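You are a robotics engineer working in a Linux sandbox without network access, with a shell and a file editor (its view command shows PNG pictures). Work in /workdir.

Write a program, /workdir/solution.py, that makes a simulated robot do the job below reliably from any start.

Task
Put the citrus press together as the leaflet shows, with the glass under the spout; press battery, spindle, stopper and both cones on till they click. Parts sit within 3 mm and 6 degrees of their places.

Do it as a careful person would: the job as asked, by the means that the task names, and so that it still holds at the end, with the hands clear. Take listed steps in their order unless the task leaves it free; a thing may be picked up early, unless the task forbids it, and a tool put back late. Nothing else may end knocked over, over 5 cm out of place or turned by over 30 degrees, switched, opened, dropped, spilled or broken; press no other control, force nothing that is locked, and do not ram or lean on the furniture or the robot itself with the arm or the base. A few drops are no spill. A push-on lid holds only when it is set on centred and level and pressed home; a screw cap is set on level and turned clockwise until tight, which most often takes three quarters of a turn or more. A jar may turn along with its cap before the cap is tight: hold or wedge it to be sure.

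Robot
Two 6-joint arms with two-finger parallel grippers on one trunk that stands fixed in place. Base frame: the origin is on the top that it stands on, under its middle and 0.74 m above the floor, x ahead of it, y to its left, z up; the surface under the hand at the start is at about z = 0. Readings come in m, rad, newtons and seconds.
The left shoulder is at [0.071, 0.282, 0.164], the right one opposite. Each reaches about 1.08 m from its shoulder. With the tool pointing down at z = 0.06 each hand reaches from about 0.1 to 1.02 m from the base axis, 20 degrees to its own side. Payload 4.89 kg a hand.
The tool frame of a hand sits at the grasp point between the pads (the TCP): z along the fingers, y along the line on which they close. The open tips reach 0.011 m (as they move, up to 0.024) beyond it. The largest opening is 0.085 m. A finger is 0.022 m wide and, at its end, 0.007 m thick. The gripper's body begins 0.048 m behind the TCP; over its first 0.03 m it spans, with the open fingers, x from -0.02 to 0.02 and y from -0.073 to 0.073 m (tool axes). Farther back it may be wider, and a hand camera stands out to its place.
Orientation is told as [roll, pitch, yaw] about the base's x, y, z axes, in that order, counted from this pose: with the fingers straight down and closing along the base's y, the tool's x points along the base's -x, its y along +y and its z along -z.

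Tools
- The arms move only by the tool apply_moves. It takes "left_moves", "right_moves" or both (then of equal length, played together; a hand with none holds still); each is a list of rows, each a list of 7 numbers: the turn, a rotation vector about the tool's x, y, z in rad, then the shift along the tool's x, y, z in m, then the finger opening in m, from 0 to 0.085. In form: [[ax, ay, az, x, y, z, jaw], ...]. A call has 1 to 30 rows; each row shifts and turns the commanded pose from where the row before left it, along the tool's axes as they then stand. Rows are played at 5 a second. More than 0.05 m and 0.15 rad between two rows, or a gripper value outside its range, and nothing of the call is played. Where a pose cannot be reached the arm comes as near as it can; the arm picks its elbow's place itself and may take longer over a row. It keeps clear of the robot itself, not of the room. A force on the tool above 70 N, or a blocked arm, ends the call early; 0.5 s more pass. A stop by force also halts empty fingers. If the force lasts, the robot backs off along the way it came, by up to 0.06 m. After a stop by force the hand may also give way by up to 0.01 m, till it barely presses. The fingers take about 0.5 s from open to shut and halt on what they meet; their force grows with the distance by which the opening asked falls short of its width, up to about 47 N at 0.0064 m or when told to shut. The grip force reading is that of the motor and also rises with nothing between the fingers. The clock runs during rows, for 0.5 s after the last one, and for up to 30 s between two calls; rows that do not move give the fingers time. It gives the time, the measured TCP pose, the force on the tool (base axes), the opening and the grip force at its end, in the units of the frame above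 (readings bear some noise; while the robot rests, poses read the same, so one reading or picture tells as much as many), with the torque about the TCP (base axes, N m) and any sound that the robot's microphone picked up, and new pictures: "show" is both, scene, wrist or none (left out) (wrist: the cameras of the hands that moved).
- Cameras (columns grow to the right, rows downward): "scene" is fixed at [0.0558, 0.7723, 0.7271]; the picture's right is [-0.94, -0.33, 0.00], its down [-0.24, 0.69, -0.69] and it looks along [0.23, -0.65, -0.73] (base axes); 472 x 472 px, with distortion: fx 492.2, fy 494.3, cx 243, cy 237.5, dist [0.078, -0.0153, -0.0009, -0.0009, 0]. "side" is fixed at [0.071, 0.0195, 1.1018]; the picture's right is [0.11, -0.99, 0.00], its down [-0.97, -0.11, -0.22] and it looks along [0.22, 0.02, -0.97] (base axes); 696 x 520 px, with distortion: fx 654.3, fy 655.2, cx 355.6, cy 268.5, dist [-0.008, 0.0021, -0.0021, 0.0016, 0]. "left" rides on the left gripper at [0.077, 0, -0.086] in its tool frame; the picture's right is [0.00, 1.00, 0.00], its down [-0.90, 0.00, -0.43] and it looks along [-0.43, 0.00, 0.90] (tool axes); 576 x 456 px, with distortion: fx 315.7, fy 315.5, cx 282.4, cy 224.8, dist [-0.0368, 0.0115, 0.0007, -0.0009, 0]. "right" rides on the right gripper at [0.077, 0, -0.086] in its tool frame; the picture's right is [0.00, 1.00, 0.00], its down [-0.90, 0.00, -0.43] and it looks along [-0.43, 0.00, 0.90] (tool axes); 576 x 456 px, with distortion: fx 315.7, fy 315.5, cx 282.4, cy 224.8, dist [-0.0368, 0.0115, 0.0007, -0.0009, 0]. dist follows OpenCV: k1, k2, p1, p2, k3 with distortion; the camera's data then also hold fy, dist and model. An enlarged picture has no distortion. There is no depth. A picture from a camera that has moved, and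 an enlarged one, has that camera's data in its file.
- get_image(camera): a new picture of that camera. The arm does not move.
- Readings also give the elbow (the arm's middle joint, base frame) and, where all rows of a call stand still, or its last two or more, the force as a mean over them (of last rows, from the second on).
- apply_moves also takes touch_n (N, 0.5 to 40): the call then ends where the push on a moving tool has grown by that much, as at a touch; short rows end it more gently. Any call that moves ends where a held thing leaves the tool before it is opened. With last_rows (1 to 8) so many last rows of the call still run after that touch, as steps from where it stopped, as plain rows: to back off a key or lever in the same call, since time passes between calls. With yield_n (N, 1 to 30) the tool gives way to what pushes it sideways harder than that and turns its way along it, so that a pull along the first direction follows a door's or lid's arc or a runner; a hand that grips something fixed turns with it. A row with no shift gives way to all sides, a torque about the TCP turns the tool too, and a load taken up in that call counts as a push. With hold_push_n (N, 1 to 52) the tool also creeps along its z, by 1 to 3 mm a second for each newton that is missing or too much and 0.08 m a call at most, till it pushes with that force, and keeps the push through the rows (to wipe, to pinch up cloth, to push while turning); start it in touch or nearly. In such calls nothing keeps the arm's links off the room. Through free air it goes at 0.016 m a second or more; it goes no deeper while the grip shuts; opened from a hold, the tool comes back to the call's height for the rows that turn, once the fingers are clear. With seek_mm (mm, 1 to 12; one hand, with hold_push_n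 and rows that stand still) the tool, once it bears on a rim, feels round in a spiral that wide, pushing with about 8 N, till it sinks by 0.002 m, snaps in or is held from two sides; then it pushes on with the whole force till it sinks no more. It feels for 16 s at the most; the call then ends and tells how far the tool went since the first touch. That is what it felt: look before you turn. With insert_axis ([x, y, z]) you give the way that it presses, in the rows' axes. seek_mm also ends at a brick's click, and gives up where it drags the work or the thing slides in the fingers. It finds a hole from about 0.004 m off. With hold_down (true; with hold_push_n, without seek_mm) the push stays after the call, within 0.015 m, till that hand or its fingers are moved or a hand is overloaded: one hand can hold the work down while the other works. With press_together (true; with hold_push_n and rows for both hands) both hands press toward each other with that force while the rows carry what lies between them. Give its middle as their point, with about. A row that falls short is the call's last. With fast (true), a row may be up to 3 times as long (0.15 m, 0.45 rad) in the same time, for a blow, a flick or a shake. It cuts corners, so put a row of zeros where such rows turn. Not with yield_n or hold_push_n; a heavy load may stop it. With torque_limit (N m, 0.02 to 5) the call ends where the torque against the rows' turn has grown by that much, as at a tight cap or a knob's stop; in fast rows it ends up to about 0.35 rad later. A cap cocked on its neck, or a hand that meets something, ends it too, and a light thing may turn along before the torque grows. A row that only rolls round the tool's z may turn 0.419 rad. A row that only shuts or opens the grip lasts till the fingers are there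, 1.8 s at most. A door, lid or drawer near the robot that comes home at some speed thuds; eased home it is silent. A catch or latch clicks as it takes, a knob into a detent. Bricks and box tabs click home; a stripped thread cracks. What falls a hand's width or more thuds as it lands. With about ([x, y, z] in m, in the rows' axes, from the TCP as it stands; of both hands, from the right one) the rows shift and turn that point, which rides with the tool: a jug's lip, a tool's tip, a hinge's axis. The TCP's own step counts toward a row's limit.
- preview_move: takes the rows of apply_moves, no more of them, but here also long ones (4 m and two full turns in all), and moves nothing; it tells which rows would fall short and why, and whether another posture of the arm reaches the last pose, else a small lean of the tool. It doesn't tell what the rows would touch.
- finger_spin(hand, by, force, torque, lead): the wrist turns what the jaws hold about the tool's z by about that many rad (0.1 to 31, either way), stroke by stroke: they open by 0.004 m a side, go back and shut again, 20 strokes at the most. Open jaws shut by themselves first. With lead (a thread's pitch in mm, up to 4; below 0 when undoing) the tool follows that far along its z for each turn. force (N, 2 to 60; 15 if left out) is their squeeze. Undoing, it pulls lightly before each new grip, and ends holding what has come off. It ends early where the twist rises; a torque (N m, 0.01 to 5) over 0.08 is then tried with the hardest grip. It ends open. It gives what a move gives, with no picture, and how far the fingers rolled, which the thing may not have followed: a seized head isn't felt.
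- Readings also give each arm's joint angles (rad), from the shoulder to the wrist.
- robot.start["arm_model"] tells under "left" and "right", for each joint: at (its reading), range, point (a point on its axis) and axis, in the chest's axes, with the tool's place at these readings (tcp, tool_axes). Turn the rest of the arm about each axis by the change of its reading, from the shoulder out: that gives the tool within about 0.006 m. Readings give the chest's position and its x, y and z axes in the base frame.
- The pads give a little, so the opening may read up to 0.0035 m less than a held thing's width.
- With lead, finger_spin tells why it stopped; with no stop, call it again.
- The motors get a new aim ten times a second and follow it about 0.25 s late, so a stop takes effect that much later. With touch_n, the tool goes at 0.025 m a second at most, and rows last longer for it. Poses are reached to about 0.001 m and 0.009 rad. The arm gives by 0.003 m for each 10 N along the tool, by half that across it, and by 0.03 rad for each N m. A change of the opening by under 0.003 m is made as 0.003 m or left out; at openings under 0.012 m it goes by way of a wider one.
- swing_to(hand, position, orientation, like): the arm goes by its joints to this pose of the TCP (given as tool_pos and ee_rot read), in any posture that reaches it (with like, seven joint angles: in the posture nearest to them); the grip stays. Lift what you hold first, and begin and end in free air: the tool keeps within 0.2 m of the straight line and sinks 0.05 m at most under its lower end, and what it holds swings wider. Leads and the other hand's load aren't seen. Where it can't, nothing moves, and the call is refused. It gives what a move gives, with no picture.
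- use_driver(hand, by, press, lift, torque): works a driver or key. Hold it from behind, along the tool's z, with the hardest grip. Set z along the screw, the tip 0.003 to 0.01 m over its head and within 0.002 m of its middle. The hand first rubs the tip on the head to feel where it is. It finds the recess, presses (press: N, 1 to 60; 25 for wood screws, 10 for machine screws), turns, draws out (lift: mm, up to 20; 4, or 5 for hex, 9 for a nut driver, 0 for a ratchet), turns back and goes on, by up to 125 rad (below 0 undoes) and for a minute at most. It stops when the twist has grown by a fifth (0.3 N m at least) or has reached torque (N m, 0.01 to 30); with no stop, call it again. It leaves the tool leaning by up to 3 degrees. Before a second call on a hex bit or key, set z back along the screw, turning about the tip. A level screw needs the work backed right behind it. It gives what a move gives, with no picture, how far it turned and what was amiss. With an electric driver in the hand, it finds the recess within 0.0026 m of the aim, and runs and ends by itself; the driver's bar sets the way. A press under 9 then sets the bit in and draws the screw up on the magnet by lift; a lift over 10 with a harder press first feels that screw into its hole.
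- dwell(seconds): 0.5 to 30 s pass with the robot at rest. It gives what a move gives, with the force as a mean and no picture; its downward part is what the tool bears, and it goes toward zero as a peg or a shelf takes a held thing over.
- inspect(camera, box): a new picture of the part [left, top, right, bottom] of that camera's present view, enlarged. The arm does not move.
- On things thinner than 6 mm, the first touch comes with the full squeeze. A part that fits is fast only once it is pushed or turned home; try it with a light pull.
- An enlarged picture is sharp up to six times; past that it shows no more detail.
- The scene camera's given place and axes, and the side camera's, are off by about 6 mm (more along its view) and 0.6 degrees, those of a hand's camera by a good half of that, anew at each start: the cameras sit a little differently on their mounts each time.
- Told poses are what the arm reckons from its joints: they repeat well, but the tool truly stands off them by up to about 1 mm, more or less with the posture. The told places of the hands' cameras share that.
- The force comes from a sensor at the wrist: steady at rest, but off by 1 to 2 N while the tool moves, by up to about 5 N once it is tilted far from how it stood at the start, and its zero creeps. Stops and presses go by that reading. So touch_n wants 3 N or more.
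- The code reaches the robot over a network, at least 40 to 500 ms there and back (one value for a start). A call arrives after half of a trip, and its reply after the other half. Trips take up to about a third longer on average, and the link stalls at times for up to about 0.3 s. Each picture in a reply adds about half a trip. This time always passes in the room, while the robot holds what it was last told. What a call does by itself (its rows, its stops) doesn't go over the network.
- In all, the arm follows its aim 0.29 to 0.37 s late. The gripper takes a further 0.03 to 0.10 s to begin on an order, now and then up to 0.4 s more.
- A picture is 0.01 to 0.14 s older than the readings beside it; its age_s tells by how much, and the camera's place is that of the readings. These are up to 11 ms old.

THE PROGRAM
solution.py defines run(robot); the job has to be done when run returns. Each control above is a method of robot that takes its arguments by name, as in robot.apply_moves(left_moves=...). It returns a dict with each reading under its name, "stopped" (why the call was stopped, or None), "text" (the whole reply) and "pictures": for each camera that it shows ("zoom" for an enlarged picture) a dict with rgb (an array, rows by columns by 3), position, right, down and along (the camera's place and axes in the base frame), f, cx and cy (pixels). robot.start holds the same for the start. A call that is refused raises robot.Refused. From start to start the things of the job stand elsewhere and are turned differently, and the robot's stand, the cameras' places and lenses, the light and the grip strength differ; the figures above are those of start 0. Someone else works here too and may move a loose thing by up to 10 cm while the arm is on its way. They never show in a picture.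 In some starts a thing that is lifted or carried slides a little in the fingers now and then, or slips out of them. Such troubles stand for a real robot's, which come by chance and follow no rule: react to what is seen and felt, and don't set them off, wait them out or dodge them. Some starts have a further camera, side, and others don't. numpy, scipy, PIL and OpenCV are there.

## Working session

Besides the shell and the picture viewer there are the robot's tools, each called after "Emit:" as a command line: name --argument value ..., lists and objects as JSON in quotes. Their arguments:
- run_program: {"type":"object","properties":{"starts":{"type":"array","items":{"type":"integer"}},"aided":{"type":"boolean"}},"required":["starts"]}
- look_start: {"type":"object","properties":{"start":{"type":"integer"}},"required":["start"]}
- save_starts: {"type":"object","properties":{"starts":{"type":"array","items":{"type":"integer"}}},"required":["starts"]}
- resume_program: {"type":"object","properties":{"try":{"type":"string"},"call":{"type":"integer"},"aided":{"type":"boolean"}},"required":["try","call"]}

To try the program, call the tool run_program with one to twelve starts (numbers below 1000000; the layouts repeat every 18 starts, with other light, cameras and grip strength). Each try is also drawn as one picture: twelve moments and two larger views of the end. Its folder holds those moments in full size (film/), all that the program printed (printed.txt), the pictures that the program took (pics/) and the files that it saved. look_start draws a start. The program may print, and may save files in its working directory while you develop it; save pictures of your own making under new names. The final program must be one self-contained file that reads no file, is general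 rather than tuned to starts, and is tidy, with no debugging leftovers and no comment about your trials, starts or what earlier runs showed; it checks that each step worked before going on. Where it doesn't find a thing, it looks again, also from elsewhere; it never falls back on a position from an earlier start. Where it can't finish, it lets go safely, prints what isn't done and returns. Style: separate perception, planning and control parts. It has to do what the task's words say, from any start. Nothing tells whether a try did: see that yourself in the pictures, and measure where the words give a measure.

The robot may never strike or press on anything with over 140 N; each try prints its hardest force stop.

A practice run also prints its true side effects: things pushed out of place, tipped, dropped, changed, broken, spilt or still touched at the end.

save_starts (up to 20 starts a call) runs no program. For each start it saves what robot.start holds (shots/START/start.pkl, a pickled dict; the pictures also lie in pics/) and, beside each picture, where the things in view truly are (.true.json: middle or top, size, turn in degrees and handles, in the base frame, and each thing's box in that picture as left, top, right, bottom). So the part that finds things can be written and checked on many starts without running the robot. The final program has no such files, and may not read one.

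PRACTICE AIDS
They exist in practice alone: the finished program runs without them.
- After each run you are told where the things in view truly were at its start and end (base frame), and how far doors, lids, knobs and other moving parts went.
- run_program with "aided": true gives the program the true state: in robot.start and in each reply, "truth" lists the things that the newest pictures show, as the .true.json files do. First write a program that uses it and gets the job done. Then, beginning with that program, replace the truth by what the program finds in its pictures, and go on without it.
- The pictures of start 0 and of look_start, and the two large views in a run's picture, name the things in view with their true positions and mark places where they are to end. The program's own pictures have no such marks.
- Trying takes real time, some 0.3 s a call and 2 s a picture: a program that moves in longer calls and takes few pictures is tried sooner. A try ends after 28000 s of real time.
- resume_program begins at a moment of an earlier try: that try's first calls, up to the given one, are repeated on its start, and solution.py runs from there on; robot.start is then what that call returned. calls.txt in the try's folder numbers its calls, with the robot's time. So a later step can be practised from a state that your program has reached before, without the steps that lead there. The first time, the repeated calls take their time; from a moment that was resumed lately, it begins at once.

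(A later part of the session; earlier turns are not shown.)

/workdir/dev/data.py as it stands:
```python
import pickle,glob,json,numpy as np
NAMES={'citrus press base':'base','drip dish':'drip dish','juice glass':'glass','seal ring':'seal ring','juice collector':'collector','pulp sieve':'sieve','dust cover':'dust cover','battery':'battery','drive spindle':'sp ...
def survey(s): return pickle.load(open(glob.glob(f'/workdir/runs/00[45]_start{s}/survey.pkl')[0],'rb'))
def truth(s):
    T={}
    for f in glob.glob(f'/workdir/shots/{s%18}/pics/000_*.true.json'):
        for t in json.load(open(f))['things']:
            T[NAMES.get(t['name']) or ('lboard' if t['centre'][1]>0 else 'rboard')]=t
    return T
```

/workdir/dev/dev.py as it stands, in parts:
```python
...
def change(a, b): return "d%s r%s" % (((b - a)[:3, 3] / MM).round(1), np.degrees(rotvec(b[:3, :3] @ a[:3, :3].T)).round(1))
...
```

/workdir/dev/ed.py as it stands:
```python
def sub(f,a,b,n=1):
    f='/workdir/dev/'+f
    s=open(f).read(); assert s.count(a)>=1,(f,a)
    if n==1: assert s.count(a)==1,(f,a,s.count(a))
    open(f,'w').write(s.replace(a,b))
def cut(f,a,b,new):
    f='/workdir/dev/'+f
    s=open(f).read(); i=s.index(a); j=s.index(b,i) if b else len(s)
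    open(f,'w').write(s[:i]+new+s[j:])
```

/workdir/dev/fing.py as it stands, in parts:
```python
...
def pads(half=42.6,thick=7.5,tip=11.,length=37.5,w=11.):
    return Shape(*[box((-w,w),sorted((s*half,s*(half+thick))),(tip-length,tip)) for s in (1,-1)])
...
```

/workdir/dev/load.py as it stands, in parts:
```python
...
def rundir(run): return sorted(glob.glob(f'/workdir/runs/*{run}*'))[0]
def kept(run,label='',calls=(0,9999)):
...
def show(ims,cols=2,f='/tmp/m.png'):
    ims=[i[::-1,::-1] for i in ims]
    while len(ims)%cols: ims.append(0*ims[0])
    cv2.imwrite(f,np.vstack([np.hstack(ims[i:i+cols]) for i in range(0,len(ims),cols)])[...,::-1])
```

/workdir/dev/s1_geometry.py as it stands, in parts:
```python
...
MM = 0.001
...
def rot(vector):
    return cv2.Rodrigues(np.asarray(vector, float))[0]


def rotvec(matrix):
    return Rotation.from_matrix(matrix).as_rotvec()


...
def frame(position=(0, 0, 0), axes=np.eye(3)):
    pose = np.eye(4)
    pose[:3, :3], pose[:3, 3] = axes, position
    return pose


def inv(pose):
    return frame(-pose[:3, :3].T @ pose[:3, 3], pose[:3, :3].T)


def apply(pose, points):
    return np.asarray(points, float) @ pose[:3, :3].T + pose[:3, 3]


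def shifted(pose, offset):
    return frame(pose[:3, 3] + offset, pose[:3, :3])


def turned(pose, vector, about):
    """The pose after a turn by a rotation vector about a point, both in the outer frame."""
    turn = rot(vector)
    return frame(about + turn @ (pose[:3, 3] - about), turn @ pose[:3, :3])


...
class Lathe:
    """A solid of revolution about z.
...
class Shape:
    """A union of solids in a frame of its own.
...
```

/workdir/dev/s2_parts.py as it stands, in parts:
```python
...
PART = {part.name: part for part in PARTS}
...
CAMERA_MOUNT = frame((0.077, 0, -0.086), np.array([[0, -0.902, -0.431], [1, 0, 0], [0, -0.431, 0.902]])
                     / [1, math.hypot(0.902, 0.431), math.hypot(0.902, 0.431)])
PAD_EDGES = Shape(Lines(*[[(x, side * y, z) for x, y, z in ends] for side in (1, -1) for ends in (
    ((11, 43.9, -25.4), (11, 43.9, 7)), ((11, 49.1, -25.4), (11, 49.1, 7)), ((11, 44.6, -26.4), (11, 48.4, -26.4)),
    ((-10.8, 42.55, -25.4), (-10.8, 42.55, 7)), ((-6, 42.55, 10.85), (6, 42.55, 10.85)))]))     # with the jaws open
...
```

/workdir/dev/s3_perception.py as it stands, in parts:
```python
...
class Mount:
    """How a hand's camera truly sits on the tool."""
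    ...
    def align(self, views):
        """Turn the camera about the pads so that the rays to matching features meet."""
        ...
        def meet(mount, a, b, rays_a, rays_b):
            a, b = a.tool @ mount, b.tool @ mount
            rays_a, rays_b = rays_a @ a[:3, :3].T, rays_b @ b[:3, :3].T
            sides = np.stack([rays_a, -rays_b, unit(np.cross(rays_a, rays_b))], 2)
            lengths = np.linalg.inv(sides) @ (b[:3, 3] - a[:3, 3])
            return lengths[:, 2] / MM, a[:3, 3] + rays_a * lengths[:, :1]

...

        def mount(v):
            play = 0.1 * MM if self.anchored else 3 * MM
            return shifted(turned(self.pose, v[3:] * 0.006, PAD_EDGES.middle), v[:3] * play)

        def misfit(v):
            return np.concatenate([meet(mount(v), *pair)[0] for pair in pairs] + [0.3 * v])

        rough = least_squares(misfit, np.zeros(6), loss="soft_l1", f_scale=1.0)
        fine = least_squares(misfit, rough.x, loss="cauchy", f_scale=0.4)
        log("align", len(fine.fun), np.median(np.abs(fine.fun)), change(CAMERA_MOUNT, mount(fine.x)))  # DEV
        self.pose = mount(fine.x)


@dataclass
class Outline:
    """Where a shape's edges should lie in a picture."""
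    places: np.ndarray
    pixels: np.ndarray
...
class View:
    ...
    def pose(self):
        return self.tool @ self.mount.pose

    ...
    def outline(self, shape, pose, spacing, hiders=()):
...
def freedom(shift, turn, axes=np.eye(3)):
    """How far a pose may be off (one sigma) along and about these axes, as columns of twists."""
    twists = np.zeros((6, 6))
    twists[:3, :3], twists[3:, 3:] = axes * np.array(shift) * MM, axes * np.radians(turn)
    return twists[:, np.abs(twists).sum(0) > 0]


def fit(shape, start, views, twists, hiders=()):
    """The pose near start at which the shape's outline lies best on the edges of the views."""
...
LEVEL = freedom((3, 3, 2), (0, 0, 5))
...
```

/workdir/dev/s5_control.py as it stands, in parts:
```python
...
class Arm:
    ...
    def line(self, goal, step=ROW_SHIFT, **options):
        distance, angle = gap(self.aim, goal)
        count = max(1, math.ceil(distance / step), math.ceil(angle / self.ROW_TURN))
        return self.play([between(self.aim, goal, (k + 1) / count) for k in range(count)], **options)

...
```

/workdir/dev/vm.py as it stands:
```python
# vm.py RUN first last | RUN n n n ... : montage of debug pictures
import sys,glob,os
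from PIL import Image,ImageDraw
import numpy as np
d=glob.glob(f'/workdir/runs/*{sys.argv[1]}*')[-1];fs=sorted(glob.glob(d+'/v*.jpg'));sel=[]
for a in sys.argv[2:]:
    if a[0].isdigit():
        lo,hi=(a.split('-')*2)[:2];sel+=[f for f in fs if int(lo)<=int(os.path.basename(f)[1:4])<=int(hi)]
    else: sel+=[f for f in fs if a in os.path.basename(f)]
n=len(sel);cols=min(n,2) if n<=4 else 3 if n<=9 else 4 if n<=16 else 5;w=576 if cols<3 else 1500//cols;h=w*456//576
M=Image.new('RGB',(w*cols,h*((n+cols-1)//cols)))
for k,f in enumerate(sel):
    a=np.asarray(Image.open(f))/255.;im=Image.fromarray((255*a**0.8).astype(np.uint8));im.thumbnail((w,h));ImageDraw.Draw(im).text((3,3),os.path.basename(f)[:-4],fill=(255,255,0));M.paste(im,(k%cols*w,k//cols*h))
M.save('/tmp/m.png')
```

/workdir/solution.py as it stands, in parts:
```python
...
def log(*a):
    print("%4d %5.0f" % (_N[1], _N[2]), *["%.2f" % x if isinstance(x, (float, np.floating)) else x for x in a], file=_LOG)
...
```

View /tmp/m.png

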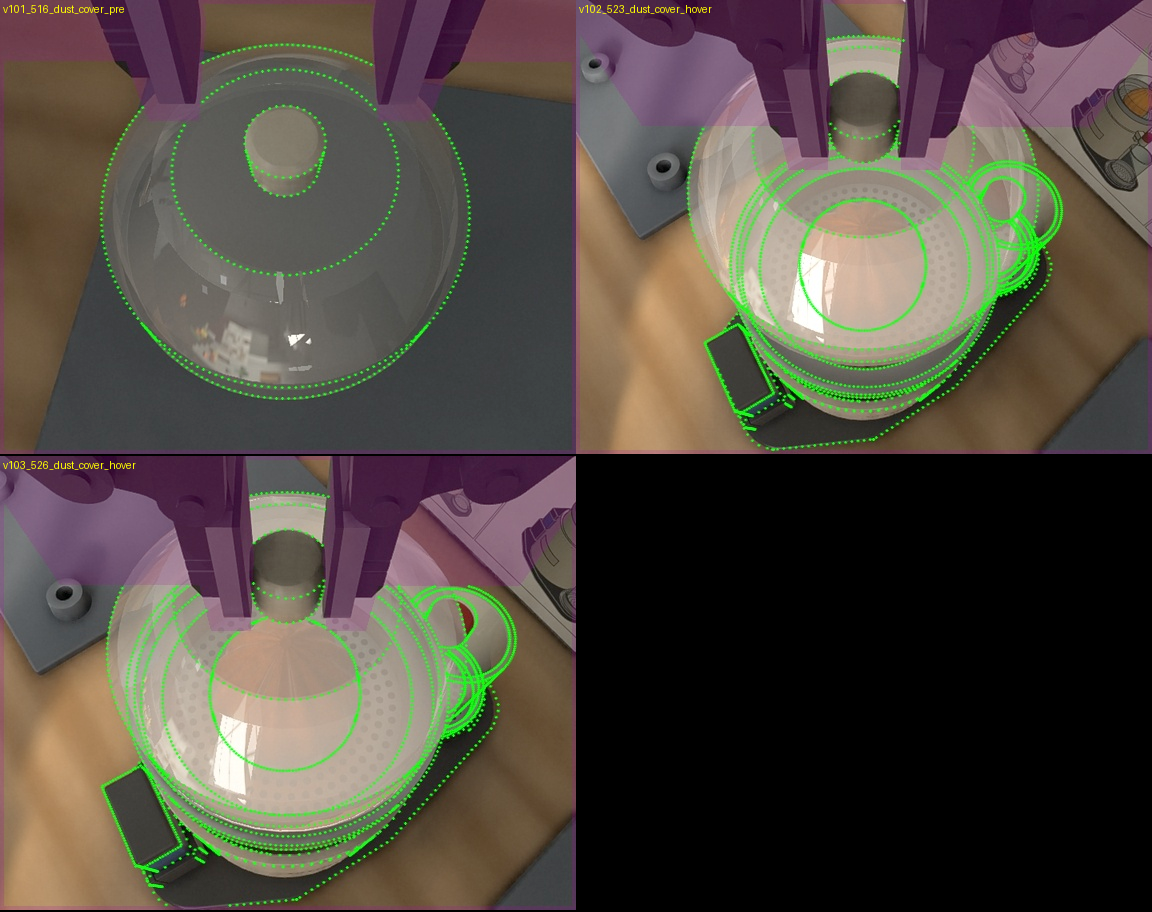

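```bash
cd /workdir; cat > /tmp/a.py <<'E'
from load import *
ims=[]
for run in ('024_start55','024_start56'):
    for k in kept(run,'dust cover look'):
        for v in k['views']:
            im=v.rgb.astype(float);im=np.uint8(np.clip((im-im.mean())*2.2+128,0,255))
            im=cv2.resize(im,None,fx=1.3,fy=1.3,interpolation=cv2.INTER_CUBIC)
            for p in v.outline(PART['dust cover'].shape,k['things'][0][1],0.005).pixels: cv2.circle(im,(int(((p[0]+.5)*1.3-.5)*8),int(((p[1]+.5)*1.3-.5)*8)),7,(0,255,0),-1,cv2.LINE_AA,3)
            ims.append(im);print(np.degrees(np.arcsin(-v.pose[2,2])))
show(ims)
E
dev/r /tmp/a.py
```

```text
72.54384030081947
29.743716125747465
71.66169052122962
28.809017049684815
```

View /tmp/m.png

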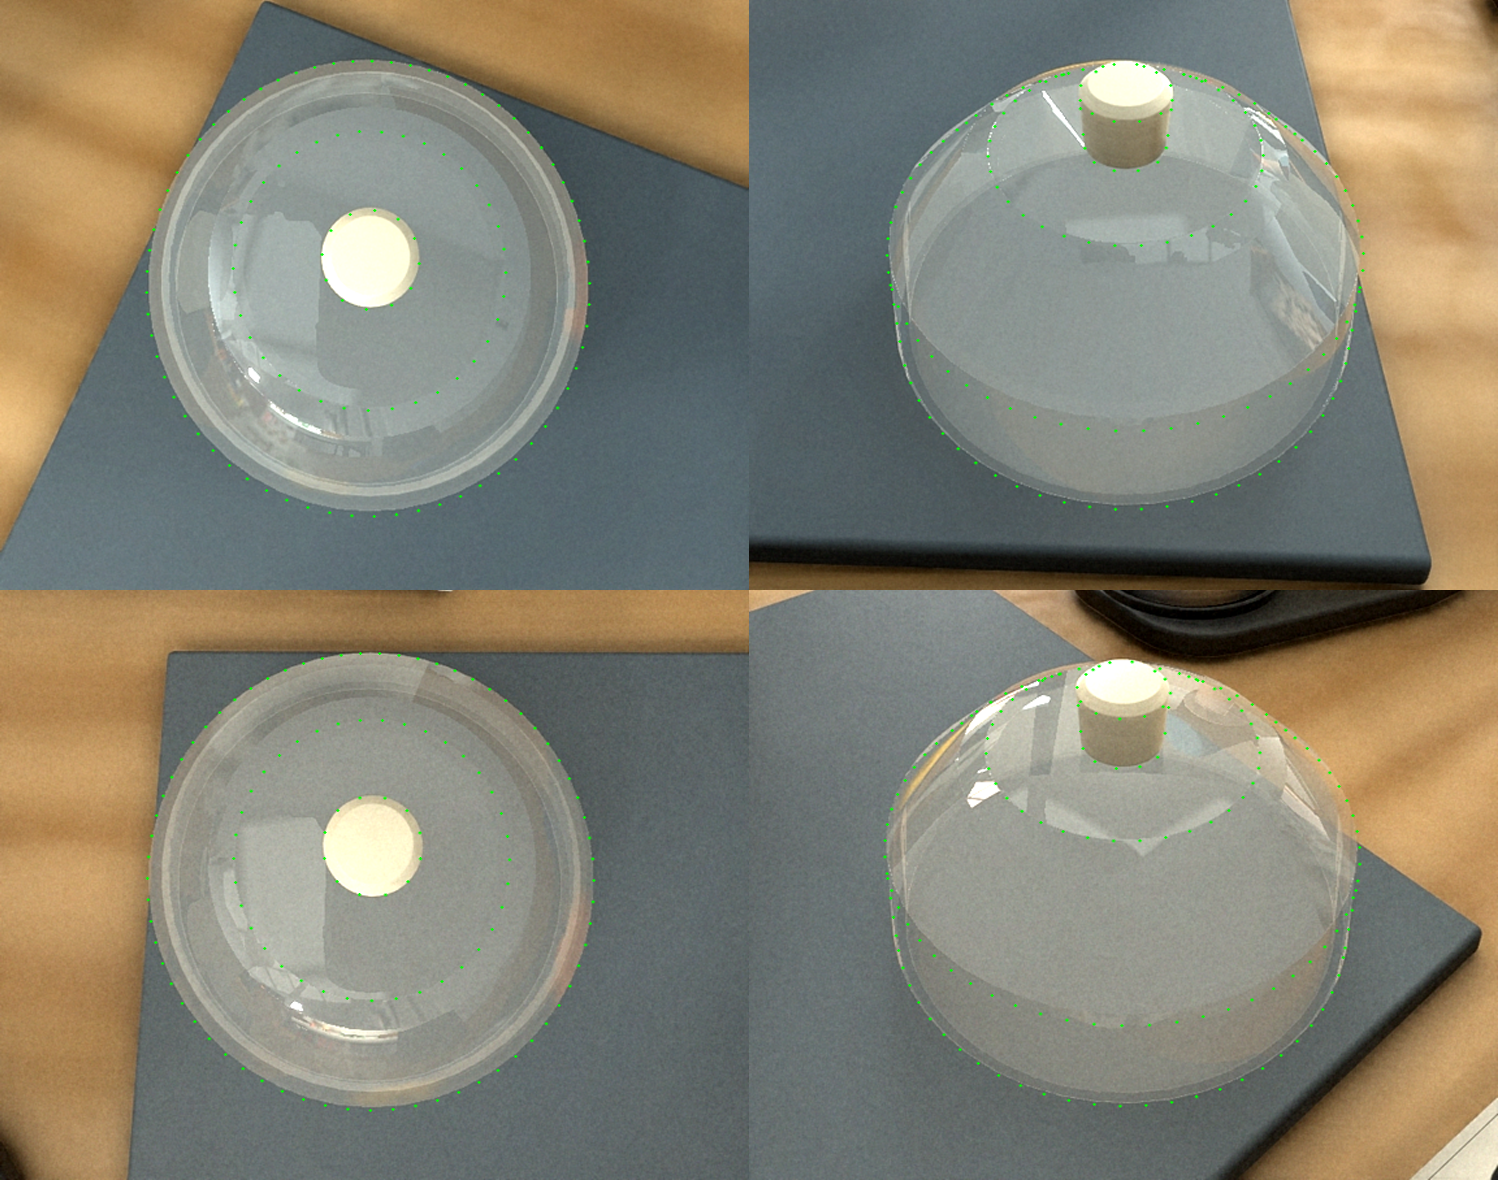

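```bash
cd /workdir; cat > /tmp/a.py <<'E'
from load import *
D=[]
for run in ('019_start47','024_start54','024_start55','024_start56','024_start58'):
    a=kept(run,'dust cover look')[-1];b=kept(run,'dust cover pre')[-1]
    D+=[(a['views'],a['things'][0][1]),(b['views'],b['things'][0][1])]
def shape(p,cr=(2,)):
    r0,r1,z1,r2,z2,r3,z3,ka,kz,kb,kh=p
    return Shape(Lathe([(0,0),(r0,0),(r1,z1),(r2,z2),(r3,z3),(0,z3)],creases=cr),Lathe([(0,kz),(ka,kz),(kb,kh),(kb-62+kh,62),(0,62)],creases=(2,)),clear=(0,))
def ev(p,cr=(2,)):
    sh=shape(p,cr);return np.mean([fit(sh,T,V,freedom((.7,.7,.7 if len(V)>1 else .4),(0,0,1))).score for V,T in D])
p=np.array([53.8,53.8,24.2,43,36,30,46,9,46,10,60]);print(ev(p,(2,4)),ev(p),ev(p,()))
best=ev(p)
for step in (1.2,.6,.3):
    for i in range(len(p)):
        for s in (1,-1):
            while True:
                q=p.copy();q[i]+=s*step*(.5 if i in(7,9,10) else 1);e=ev(q)
                if e>best+3e-4: p,best=q,e
                else: break
    print(p,best,flush=True)
print([ev(p,c) for c in ((),(2,),(2,3),(2,4))])
sh=shape(p)
for V,T in D: f=fit(sh,T,V,freedom((.7,.7,.7),(0,0,1)));print('%.2f'%f.score,((f.pose-T)[:3,3]/MM),f.pose[2,3]/MM)
E
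time dev/r /tmp/a.py
```

```text
0.5288697004318237 0.6124711513519288 0.6701598525047302
[55.  53.8 24.2 43.  36.  31.2 46.   9.6 46.  10.  59.4] 0.6627294361591339
[55.  53.8 24.2 43.  36.  31.2 46.   9.3 45.4 10.  59.1] 0.6731409072875977
[55.   53.5  24.2  42.7  35.7  31.2  45.4   9.3  45.4  10.   58.65] 0.7104982674121857
[np.float64(0.7398799896240235), np.float64(0.7104982674121857), np.float64(0.5342543244361877), np.float64(0.5510076284408569)]
0.57 [-0.45  0.16  0.79] 8.316692725839562
0.72 [0.73 0.04 0.13] 7.667200545310906
0.66 [-0.52 -0.05  0.75] 7.787860592495614
0.84 [0.59 0.11 0.4 ] 7.568843511618503
0.62 [-0.54 -0.    0.59] 8.063049575404365
0.84 [0.51 0.12 0.25] 7.639008206024141
0.66 [-0.36  0.29  0.76] 7.758519744963861
0.76 [ 0.47 -0.01  0.5 ] 7.702492019492522
0.62 [-0.52  0.17  0.76] 8.037863393996112
0.83 [ 0.46 -0.    0.37] 7.607996186317937
real	0m17.295s
user	0m16.750s
sys	0m0.292s
```

```bash
cd /workdir; cat > /tmp/a.py <<'E'
from load import *
D=[]
for run in ('019_start47','024_start54','024_start55','024_start56','024_start58'):
    a=kept(run,'dust cover look')[-1];b=kept(run,'dust cover pre')[-1]
    for k in a,b: k['things'][0][1][2,3]=0.008
    D+=[(a['views'],a['things'][0][1]),(b['views'],b['things'][0][1])]
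def shape(p,cr=()):
    r0,r1,z1,r2,z2,r3,z3,z4,ka,kz,kb,kh=p
    return Shape(Lathe([(0,0),(r0,0),(r1,z1),(r2,z2),(r3,z3),(0,z4)],creases=cr),Lathe([(0,kz),(ka,kz),(kb,kh),(kb-62+kh,62),(0,62)],creases=(2,)),clear=(0,))
def ev(p,cr=()):
    sh=shape(p,cr);return np.mean([fit(sh,T,V,freedom((.7,.7,.4),(0,0,1))).score for V,T in D])
for p in ([53.8,53.8,24.2,43,36,30,46,46,9,46,10,60],[53.5,53.5,22,46,33,31,45,46,9.5,45.5,10,60]):
  p=np.array(p,float);best=ev(p)
  for step in (1.2,.6,.3,.3):
    for i in range(len(p)):
        for s in (1,-1):
            while True:
                q=p.copy();q[i]+=s*step*(.4 if i in(0,1,8,10,11) else 1);e=ev(q)
                if e>best+3e-4 and q[0]<54.2: p,best=q,e
                else: break
  print(p,best,flush=True)
  sh=shape(p)
  for V,T in D[:6]: f=fit(sh,T,V,freedom((.7,.7,.7),(0,0,1)));print('%.2f'%f.score,((f.pose-T)[:3,3]/MM),end=' ')
  print()
ims=[]
for V,T in D[4:6]:
    T=fit(sh,T,V,freedom((.7,.7,.7),(0,0,1))).pose
    for v in V:
        im=v.rgb.astype(float);im=np.uint8(np.clip((im-im.mean())*2.2+128,0,255))
        im=cv2.resize(im,None,fx=1.3,fy=1.3,interpolation=cv2.INTER_CUBIC)
        for p in v.outline(sh,T,0.005).pixels: cv2.circle(im,(int(((p[0]+.5)*1.3-.5)*8),int(((p[1]+.5)*1.3-.5)*8)),7,(0,255,0),-1,cv2.LINE_AA,3)
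        ims.append(im)
show(ims[1:])
E
time dev/r /tmp/a.py
```

```text
[54.16 53.08 25.4  43.   36.   31.2  46.   46.    9.   45.7  10.   59.52] 0.8266970455646515
0.72 [ 0.04 -0.03  0.4 ] 0.80 [-0.03 -0.03  0.09] 0.82 [ 0.02 -0.04 -0.01] 0.91 [-0.16 -0.06  0.07] 0.79 [ 0.   -0.02  0.17] 0.89 [-0.2  -0.09  0.05] 
[53.38 53.5  23.2  46.   33.   30.4  45.   46.    8.9  45.5  10.   59.52] 0.7232823550701142
0.68 [ 0.44 -0.17  0.79] 0.57 [-0.27 -0.03  0.75] 0.76 [0.44 0.   0.33] 0.75 [-0.39 -0.11  0.53] 0.76 [ 0.47 -0.    0.64] 0.78 [-0.36 -0.11  0.52] 
real	0m37.204s
user	0m36.319s
sys	0m0.320s
```

View /tmp/m.png

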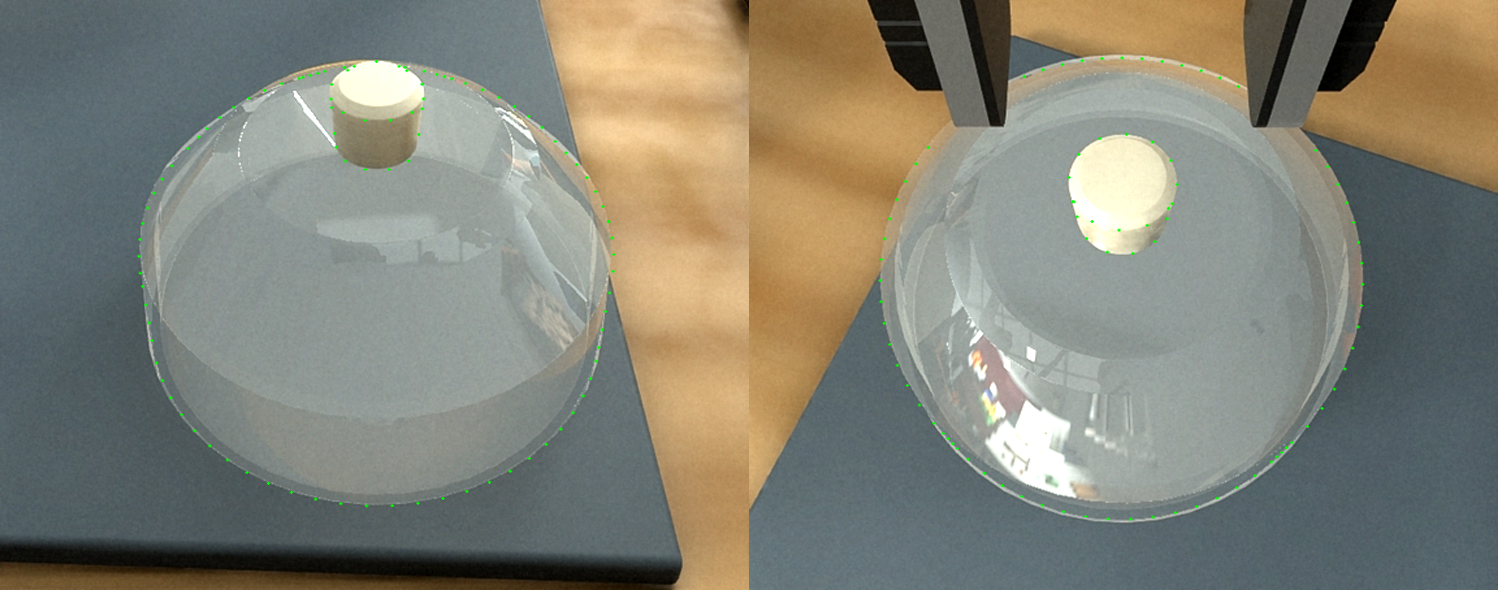

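```bash
cd /workdir; sed -n '/===== drip dish/,/===== glass/p' runs/024_start55/log.txt | grep -v ' @$'| cut -c1-130; awk '$1>=78 && $1<=100' runs/024_start55/trace.txt | cut -c1-250; python3 dev/vm.py 024_start55 drip_dish_pre drip_dish_hover lost
```

```text
  69   163 ===== drip dish
  75   177 close look 0.79 [ 293.  -297.7    7.9] tilt 0.0 yaw 0.0 d[0.2 0.3 0.1] r[ 0.  0. -0.]
  75   177 plan right 2.9 w66 open 81 tilt 0/0 seat
  78   181 pre-grasp 0.81 d[ 0.2 -0.1 -0. ] r[-0. -0. -0.]
  85   195 in hand 0.81 223 d[ 0.2 -0.  -0.1] r[ 0.   0.1 -0. ]
  85   195 base 0.61 65 d[ 0.6 -0.4 -0.1] r[ 0.   0.  -0.1]
  88   201 in hand 0.80 220 d[ 0.2 -0.  -0.2] r[-0.   0.1  0. ]
  88   201 base 0.63 82 d[ 0.1  0.  -0.1] r[ 0.  0. -0.]
  91   207 SETBACK it met something on its way in
  91   207 new plan right 2.1 w66 open 81 tilt 0/0 seat
  94   210 in hand 0.25 220 d[ 6.5  1.1 10.8] r[ 1.3 11.7 -0.5]
  94   210 base 0.66 35 d[ 0.8  0.  -0.6] r[ 0.   0.  -0.7]
  96   213 SETBACK it has slid in the fingers
  96   213 new plan right 0.4 w66 open 81 tilt 0/12 seat
  99   216 in hand 0.09 197 d[-6.  -1.1 -5.2] r[ 3.5 -9.9 -0.4]
 101   219 SETBACK it is no longer in the hand
 110   234 search 0.72 [248.1  18.   12.5] tilt 0.2 yaw -168.3
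 116   250 base 0.61 133 d[-1.6  0.1  1.2] r[0.  0.  0.1]
 116   250 seated 0.75 [99.6 -1.4 11.7] tilt 0.2 yaw -0.0
 116   250 ===== glass
79 right 10 {'touch_n': 6.0} jaw 81.0 open 81.0 grip 0 pos [ 293.1 -297.6   31.7] err [-0.09  0.14  0.02] F [-0.1 -0.4  0.6] 
80 right 2 {} jaw 56.0 open 65.1 grip 42 pos [ 293.1 -297.6   32. ] err [-0.09  0.14  0.32] F [-0.1 -0.2  0.8] 
81 right 3 {} jaw 56.0 open 65.1 grip 42 pos [ 292.8 -297.8   53.5] err [-0.39 -0.06 -0.18] F [ 0.3 -0.2 -0.7] 
82 right 3 {} jaw 56.0 open 65.1 grip 42 pos [ 292.7 -297.8   98.5] err [-0.49 -0.06 -0.18] F [ 0.   0.3 -0.6] 
83 right 9 {} jaw 56.0 open 65.1 grip 42 pos [223.6  10.7 106.3] err [-0.07  0.53  0.15] F [ 0.1 -0.3  0.4] 
84 right 2 {} jaw 56.0 open 65.1 grip 42 pos [223.9  10.5 106.4] err [0.23 0.33 0.25] F [ 0.1 -0.3  0.5] 
86 right 13 {'touch_n': 6.0} jaw 56.0 open 65.1 grip 42 pos [244.9  14.9  49.1] err [ 0.02  0.39 -0.09] F [-0.2 -0.3  0.2] 
87 right 2 {} jaw 56.0 open 65.1 grip 42 pos [244.8  14.9  49.1] err [-0.08  0.39 -0.09] F [-0.3 -0.2 -0.1] 
89 right 2 {'touch_n': 6.0} jaw 56.0 open 54.8 grip 2 pos [249.5  13.9  44. ] err [ 0.51 -1.57  3.1 ] F [-0.8 -3.3  5.2] {'stopped': 'stopped in row 2 (right hand): the force on the tool passed its limit at 70 N (the readings are from after the stop)
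90 right 4 {} jaw 56.0 open 57.3 grip 0 pos [249.9  13.   75.9] err [ 0.4  -0.9  -0.25] F [ 0.1 -0.5 -0.3] {'stops so far': '1, the hardest at 70 N'}
91 right 3 {} jaw 56.0 open 57.3 grip 0 pos [223.5   9.3 105.9] err [-0.17 -0.87 -0.25] F [ 0.4 -0.2  0.2] {'stops so far': '1, the hardest at 70 N'}
92 right 1 {} jaw 56.0 open 57.3 grip 0 pos [224.6   9.7 105.7] err [ 0.03 -0.43 -0.2 ] F [0.1 0.  0.6] {'stops so far': '1, the hardest at 70 N'}
93 right 2 {} jaw 56.0 open 57.3 grip 0 pos [224.5   9.7 105.6] err [-0.07 -0.43 -0.3 ] F [ 0.3 -0.3  0.4] {'stops so far': '1, the hardest at 70 N'}
95 right 1 {} jaw 56.0 open 57.3 grip 0 pos [224.6   9.7 105.7] err [0.1 0.  0.1] F [ 0.3 -0.2  0.6] {'stops so far': '1, the hardest at 70 N'}
96 right 1 {} jaw 56.0 open 57.3 grip 0 pos [225.5  10.5 105.8] err [ 0.93  0.37 -0.1 ] F [ 0.3 -0.2 -0.1] {'stops so far': '1, the hardest at 70 N'}
97 right 4 {} jaw 56.0 open 57.3 grip 0 pos [226.1   9.9 116.8] err [0.4  0.1  0.11] F [ 0.6  0.  -0.2] {'stops so far': '1, the hardest at 70 N'}
98 right 2 {} jaw 56.0 open 57.3 grip 0 pos [226.1   9.9 116.8] err [0.4  0.1  0.11] F [ 0.6  0.2 -0.3] {'stops so far': '1, the hardest at 70 N'}
100 right 1 {} jaw 56.0 open 57.3 grip 0 pos [226.1   9.9 116.8] err [0. 0. 0.] F [ 0.4  0.  -0.1] {'stops so far': '1, the hardest at 70 N'}
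```

View /tmp/m.png

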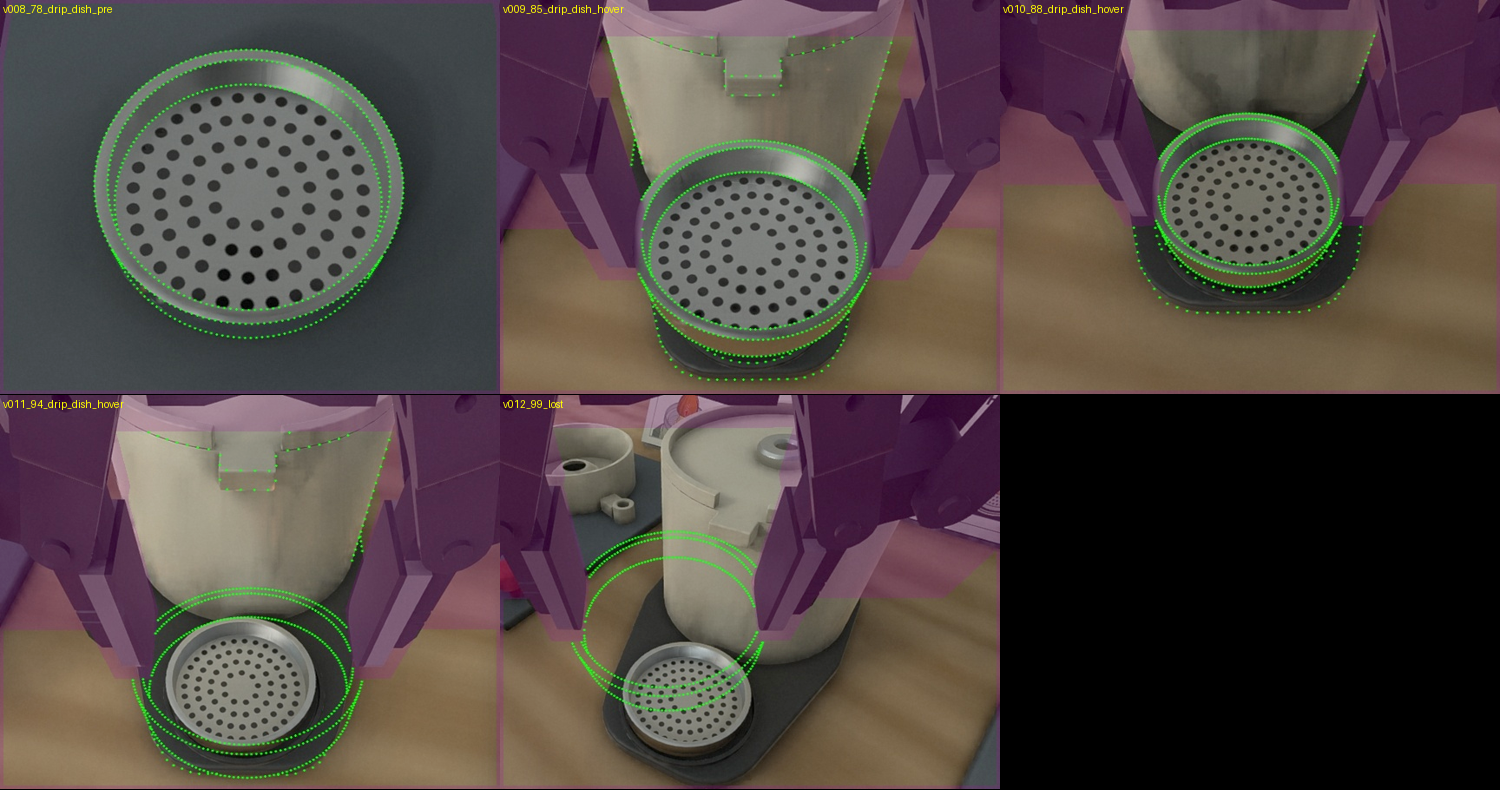

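```bash
cd /workdir; sed -n '/===== drip dish/,/===== glass/p' runs/024_start58/log.txt | grep -v ' @$'| cut -c1-130;  sed -n '/===== seal ring/,/===== coll/p' runs/024_start56/log.txt | grep -v ' @$\| base '| cut -c1-130; python3 dev/vm.py 024_start58 drip_dish_hover drip_dish_held
```

```text
 109   216 ===== drip dish
 116   232 close look 0.71 [ 220.2 -403.7   11.7] tilt 0.0 yaw 0.0 d[ 2.4 -1.8  3.6] r[0. 0. 0.]
 116   232 plan left 3.7 w66 open 81 tilt 8/8 seat
 119   236 pre-grasp 0.75 d[-2.  -1.6  0.4] r[ 0. -0.  0.]
 127   252 in hand 0.69 222 d[-0.4  3.  -0.5] r[ 0.3  0.2 -0. ]
 127   252 base 0.42 80 d[-2.4  0.6 -0.7] r[0.  0.  0.7]
 129   254 SETBACK it has slid in the fingers
 129   254 new plan left 0.5 w66 open 81 tilt 8/8 seat
 132   256 in hand 0.72 223 d[ 0.1  0.1 -0.1] r[ 0.1  0.  -0. ]
 132   256 base 0.43 80 d[0.4 0.7 0. ] r[0.  0.  0.1]
 135   261 in hand 0.69 220 d[-0.1  0.   0.1] r[-0.1 -0.1  0. ]
 135   261 base 0.42 114 d[ 0.1 -0.2 -0.3] r[0.  0.  0.3]
 137   263 touch at [-0.33 -0.2   5.27] force [ 0.3 -0.1  1.1]
 138   280 seek at [-4.33  1.9   4.47] False
 140   283 SETBACK it doesn't go in
 140   283 new plan left 0.5 w66 open 81 tilt 8/8 seat
 143   286 in hand 0.72 214 d[-0.1 -0.1 -0.6] r[ 0.5 -0.5 -0.1]
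 143   286 base 0.32 89 d[-1.3 -0.9 -1. ] r[ 0.   0.  -0.9]
 146   290 in hand 0.68 215 d[ 0.1 -0.  -0.3] r[ 0.2 -0.2 -0. ]
 146   290 base 0.32 117 d[ 0.1  0.4 -0.4] r[0. 0. 0.]
 149   294 SETBACK it met something on its way in
 149   294 new plan left 1.3 w66 open 81 tilt 8/8 seat
 153   305 in hand 0.74 211 d[ 0.4 -0.   0. ] r[ 0.3  3.1 -0. ]
 153   305 base 0.32 84 d[ 0.8 -0.2  0.4] r[ 0.   0.  -0.1]
 156   310 in hand 0.71 211 d[ 0.1 -0.1 -0.2] r[-0.2  0.2  0. ]
 156   310 base 0.32 119 d[ 0.3 -0.5  0.5] r[ 0.   0.  -0.2]
 158   312 touch at [-0.54 -0.83  5.44] force [-0.6 -1.3  0.7]
 159   322 seek at [-1.84 -0.93  5.34] False
 161   324 SETBACK it doesn't go in
 161   324 new plan left 5.4 w66 open 81 tilt 8/11 rest [ 250. -470.    8.] tilt 0.0 yaw 45.0
 164   330 in hand 0.81 212 d[ 0.3  0.1 -0.3] r[ 0.1  0.8 -0. ]
 166   334 down at [-0.21 -0.26  4.46] force [-0.1 -0.1 -0.1]
 175   354 close look 0.78 [ 246.9 -467.8    8.1] tilt 0.0 yaw 44.8 d[-2.8  2.5 -4.4] r[ 0.1 -0.2  0. ]
 175   354 plan right 4.2 w66 open 81 tilt 16/16 seat
 178   362 pre-grasp 0.77 d[ 0.8 -0.  -0.3] r[0. 0. 0.]
 185   373 in hand 0.73 227 d[ 0.5 -0.  -0.2] r[-0.1 -0.  -0. ]
 185   373 base 0.63 117 d[ 0.7 -0.1  1.4] r[ 0.   0.  -0.5]
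 188   378 in hand 0.78 226 d[-0.1 -0.1  0. ] r[-0.  -0.2 -0. ]
 188   378 base 0.63 173 d[-0.   0.   0.3] r[0. 0. 0.]
 190   381 touch at [ 0.35  0.15 -0.5 ] force [-0.3  1.   2. ]
 198   393 base 0.56 137 d[1.1 0.2 0.1] r[ 0.   0.  -0.5]
 198   393 seated 0.78 [100.2   0.1  11.1] tilt 0.1 yaw 0.0
 198   393 ===== glass
 196   438 ===== seal ring
 203   456 close look 0.71 [209.3  77.1   6. ] tilt 22.6 yaw 0.1 d[-0.7  0.5 -1. ] r[0.7 1.2 0.2]
 203   456 plan left 6.9 w7 open 21 tilt 19/42 seat
 206   465 pre-grasp 0.74 d[-0.3 -0.3  0.3] r[-0.   0.  -0.3]
 213   476 in hand 0.78 91 d[ 4.1 -0.4 -2.6] r[ 3.9 -4.   6.5]
 215   479 SETBACK it has slid in the fingers
 218   490 down at [ 0.09 -0.57  1.16] force [ 0.4 -0.3  0.3]
 220   493 SETBACK there is no way on with this grasp
 226   506 close look 0.71 [208.6  75.7   5.8] tilt 21.9 yaw -3.7 d[ 2.1 -0.4 -4.8] r[7.2 4.5 1.7]
 226   506 plan left 6.8 w7 open 21 tilt 20/42 seat
 229   514 pre-grasp 0.73 d[-0.6  0.2  0.3] r[-0.   0.   0.2]
 236   525 in hand 0.77 89 d[ 4.   0.3 -3.6] r[-5.3 -4.8 -9.1]
 238   528 SETBACK it has slid in the fingers
 238   528 new plan left 10.2 w7 open 21 tilt 20/47 seat
 241   530 in hand 0.78 91 d[ 0.   0.1 -0. ] r[-0.3 -0.3 -0.3]
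 244   535 in hand 0.68 72 d[-1.2  1.1  0.4] r[-0.3  0.5 -0.3]
 246   540 touch at [-0.78 -0.27  0.17] force [-0.3 -3.2  1.5]
 266   578 seated 0.70 [-0.1 -0.3 98.6] tilt 1.0 yaw 0.0
 266   578 ===== collector
```

View /tmp/m.png

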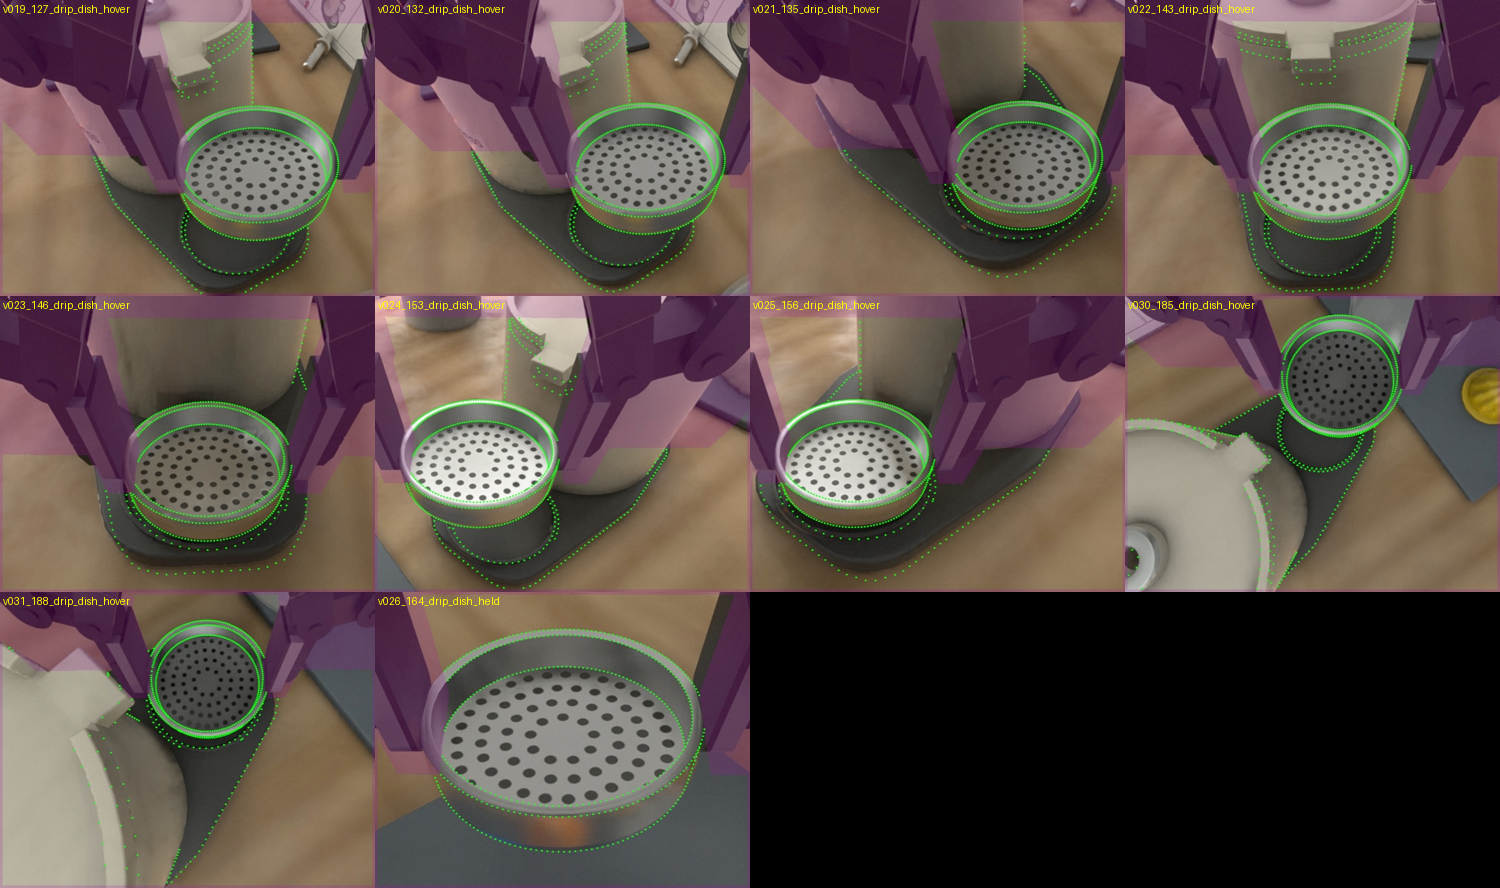

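```bash
cd /workdir; for d in runs/019* runs/024*; do echo $d; grep "pads\|align" $d/log.txt | cut -c12-130; done
```

```text
runs/019_start47
pads 0.90 d[0.2 2.8 4.8] r[ 0.1  0.  -0.1]
align 419 0.74 d[ 2.5 -2.4 -4. ] r[-0.1 -0.7  0.4]
pads 0.89 d[ 4.   0.  -0.8] r[-0.  0.  0.]
align 430 0.66 d[-3.9 -0.1  0.7] r[ 0.1  0.  -0.1]
runs/019_start48
pads 0.90 d[-0.2  1.1 -1.3] r[-0.1  0.   0.1]
align 485 0.54 d[ 1.3 -1.4  1.2] r[ 0.1  0.  -0.3]
pads 0.91 d[-0.1 -0.7  2.1] r[0. 0. 0.]
align 279 0.99 d[ 0.8  0.2 -1.6] r[-0.2 -0.4 -0.2]
runs/024_start54
pads 0.91 d[-3.   3.3  4.7] r[ 0.1  0.  -0.1]
align 598 0.59 d[ 5.3 -2.8 -4.3] r[-0.  -0.3  0.2]
pads 0.87 d[ 0.7 -1.3  7.2] r[0. 0. 0.]
align 303 0.76 d[-0.5  0.3 -7.1] r[-0.3 -0.1 -0.4]
runs/024_start55
pads 0.87 d[-1.9 -1.4  3. ] r[-0.1  0.   0.1]
align 454 0.75 d[ 2.8  1.7 -2.8] r[ 0.2 -0.1 -0. ]
pads 0.91 d[ 3.4 -2.5 -2.9] r[-0. -0.  0.]
align 281 1.13 d[-3.6  2.8  2.7] r[0.1 0.2 0.2]
runs/024_start56
pads 0.88 d[-1.5 -0.7  1.9] r[-0.   0.1  0. ]
align 480 0.84 d[ 4.8  0.6 -0.7] r[ 0.1 -1.  -0.1]
pads 0.87 d[ 0.6 -4.5 -3. ] r[0.  0.1 0.1]
align 431 0.74 d[0.7 3.5 3.8] r[-0.3 -0.6 -0.4]
runs/024_start57
pads 0.91 d[-1.6 -1.9  4.1] r[0.1 0.  0. ]
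align 427 0.89 d[ 3.5  1.3 -3.9] r[-0.3 -0.2 -0.1]
pads 0.90 d[-2.9  2.1  5.8] r[-0.1 -0.   0. ]
align 408 0.89 d[ 3.  -2.3 -5.7] r[ 0.  -0.1 -0.2]
runs/024_start58
pads 0.92 d[ 0.8  0.8 -5. ] r[-0.  0.  0.]
align 752 0.83 d[-0.2  3.2  1.7] r[ 0.4 -0.4  0.1]
pads 0.90 d[-0.2  2.5 -2.9] r[ 0.  -0.  -0.1]
align 463 0.58 d[ 0.1 -2.4  2.7] r[-0.1  0.2  0.2]
runs/024_start59
pads 0.91 d[-2.5  0.8  1.5] r[ 0. -0. -0.]
align 501 0.71 d[ 1.7 -0.5 -2.2] r[0.1 0.6 0.1]
pads 0.88 d[ 2.7 -0.9 -6. ] r[ 0.  0. -0.]
align 299 1.00 d[-1.2  0.8  8.6] r[-0.  -0.2 -0. ]
```

```bash
cd /workdir/dev; python3 - <<'E'
from ed import *
cut('s3_perception.py','''        def mount(v):
            play''','''

@dataclass
class Outline''','''        def mount(v):
            return shifted(turned(self.pose, v[3:] * 0.006, PAD_EDGES.middle), v[:3] * 3 * MM * (not self.anchored))

        def misfit(v, scale):
            misses = np.concatenate([meet(mount(v), *pair)[0] for pair in pairs])
            return np.r_[np.sign(misses) * np.sqrt(np.log1p((misses / scale) ** 2)), 2 * v]

        state = np.zeros(6)
        for scale in (3.0, 1.0):
            state = least_squares(misfit, state, args=(scale,)).x
        log("align", np.median(np.abs(misfit(state, 1.0))), change(CAMERA_MOUNT, mount(state)))  # DEV
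        self.pose = mount(state)
''')
E
grep -n "class Outline" -B6 s3_perception.py; cat > /tmp/a.py <<'E'
from load import *
import re
def vec(s): return np.array(s.split(),float)
R={}
for run in ['019_start47','019_start48']+['024_start%d'%s for s in range(54,60)]:
    K=kept(run);S=K[0]['views'];pads=re.findall(r'pads [\d.]+ d\[(.*)\] r\[(.*)\]',open(rundir(run)+'/log.txt').read())
    ms=[];
    for v in S:
        if not any(np.allclose(v.mount.pose,m) for m in ms): ms.append(v.mount.pose.copy())
    for h in (0,1):
        old=ms[h];anchor=inv(frame(vec(pads[h][0])*MM,rot(np.radians(vec(pads[h][1])))))@CAMERA_MOUNT
        m=Mount();m.pose=anchor;m.anchored=True;V=[v for v in S if np.allclose(v.mount.pose,old)]
        m.align(V);line=[]
        looks=[k for k in K if k['label'].endswith(' look') and np.allclose(k['views'][0].mount.pose,old) and k['label'][:-5] in('drip dish','glass','collector','sieve','small cone','large cone','battery')]
        for name,pose in(('old',old),('new',m.pose),('anchor',anchor)):
            errs=[];ds=[]
            for k in looks:
                sh=PART[k['label'][:-5]].shape;T=k['things'][0][1]
                for v in k['views']: v.mount.pose=pose
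                f=fit(sh,T,k['views'],LEVEL)
                if f.score<.4: continue
                z=apply(f.pose,sh.points)[:,2].min()/MM;errs.append(min(z-8,z,key=abs))
                pre=[p for p in K if 0<p['call']-k['call']<6 and p['label'].endswith('pre') and (np.allclose(p['views'][0].mount.pose,old) or p.get('h')==h)]
                for p in pre:
                    p['h']=h;p['views'][0].mount.pose=pose;g=fit(sh,f.pose,p['views'],freedom((1,1,.3),(0,0,1)))
                    if g.score>.4: ds.append(np.linalg.norm((g.pose-f.pose)[:2,3])/MM)
            R.setdefault(name,[[],[]]);R[name][0]+=errs;R[name][1]+=ds
            if errs: line.append('%s z%+.1f d%.1f'%(name,np.mean(errs),np.mean(ds or [0])))
        print(run[4:],h,np.degrees(rotvec(m.pose[:3,:3]@CAMERA_MOUNT[:3,:3].T)),*line,flush=True)
for n,(a,b) in R.items(): print(n,np.sqrt(np.mean(np.square(a))),np.sqrt(np.mean(np.square(b))),len(a),len(b))
E
cd ..; dev/r /tmp/a.py
```

```text
91-            state = least_squares(misfit, state, args=(scale,)).x
92-        log("align", np.median(np.abs(misfit(state, 1.0))), change(CAMERA_MOUNT, mount(state)))  # DEV
93-        self.pose = mount(state)
94-
95-
96-@dataclass
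97:class Outline:
start47 0 [-0.05 -0.43  0.39] old z-0.3 d0.9 new z-0.1 d0.4 anchor z-0.4 d0.2
start47 1 [ 0.08  0.02 -0.13] old z+0.1 d0.2 new z+0.2 d0.2 anchor z+0.1 d0.6Traceback (most recent call last):
  File "/tmp/a.py", line 14, in <module>
    looks=[k for k in K if k['label'].endswith(' look') and np.allclose(k['views'][0].mount.pose,old) and k['label'][:-5] in('drip dish','glass','collector','sieve','small cone','large cone','battery')]
                                                                        ~~~~~~~~~~^^^
IndexError: list index out of range
```

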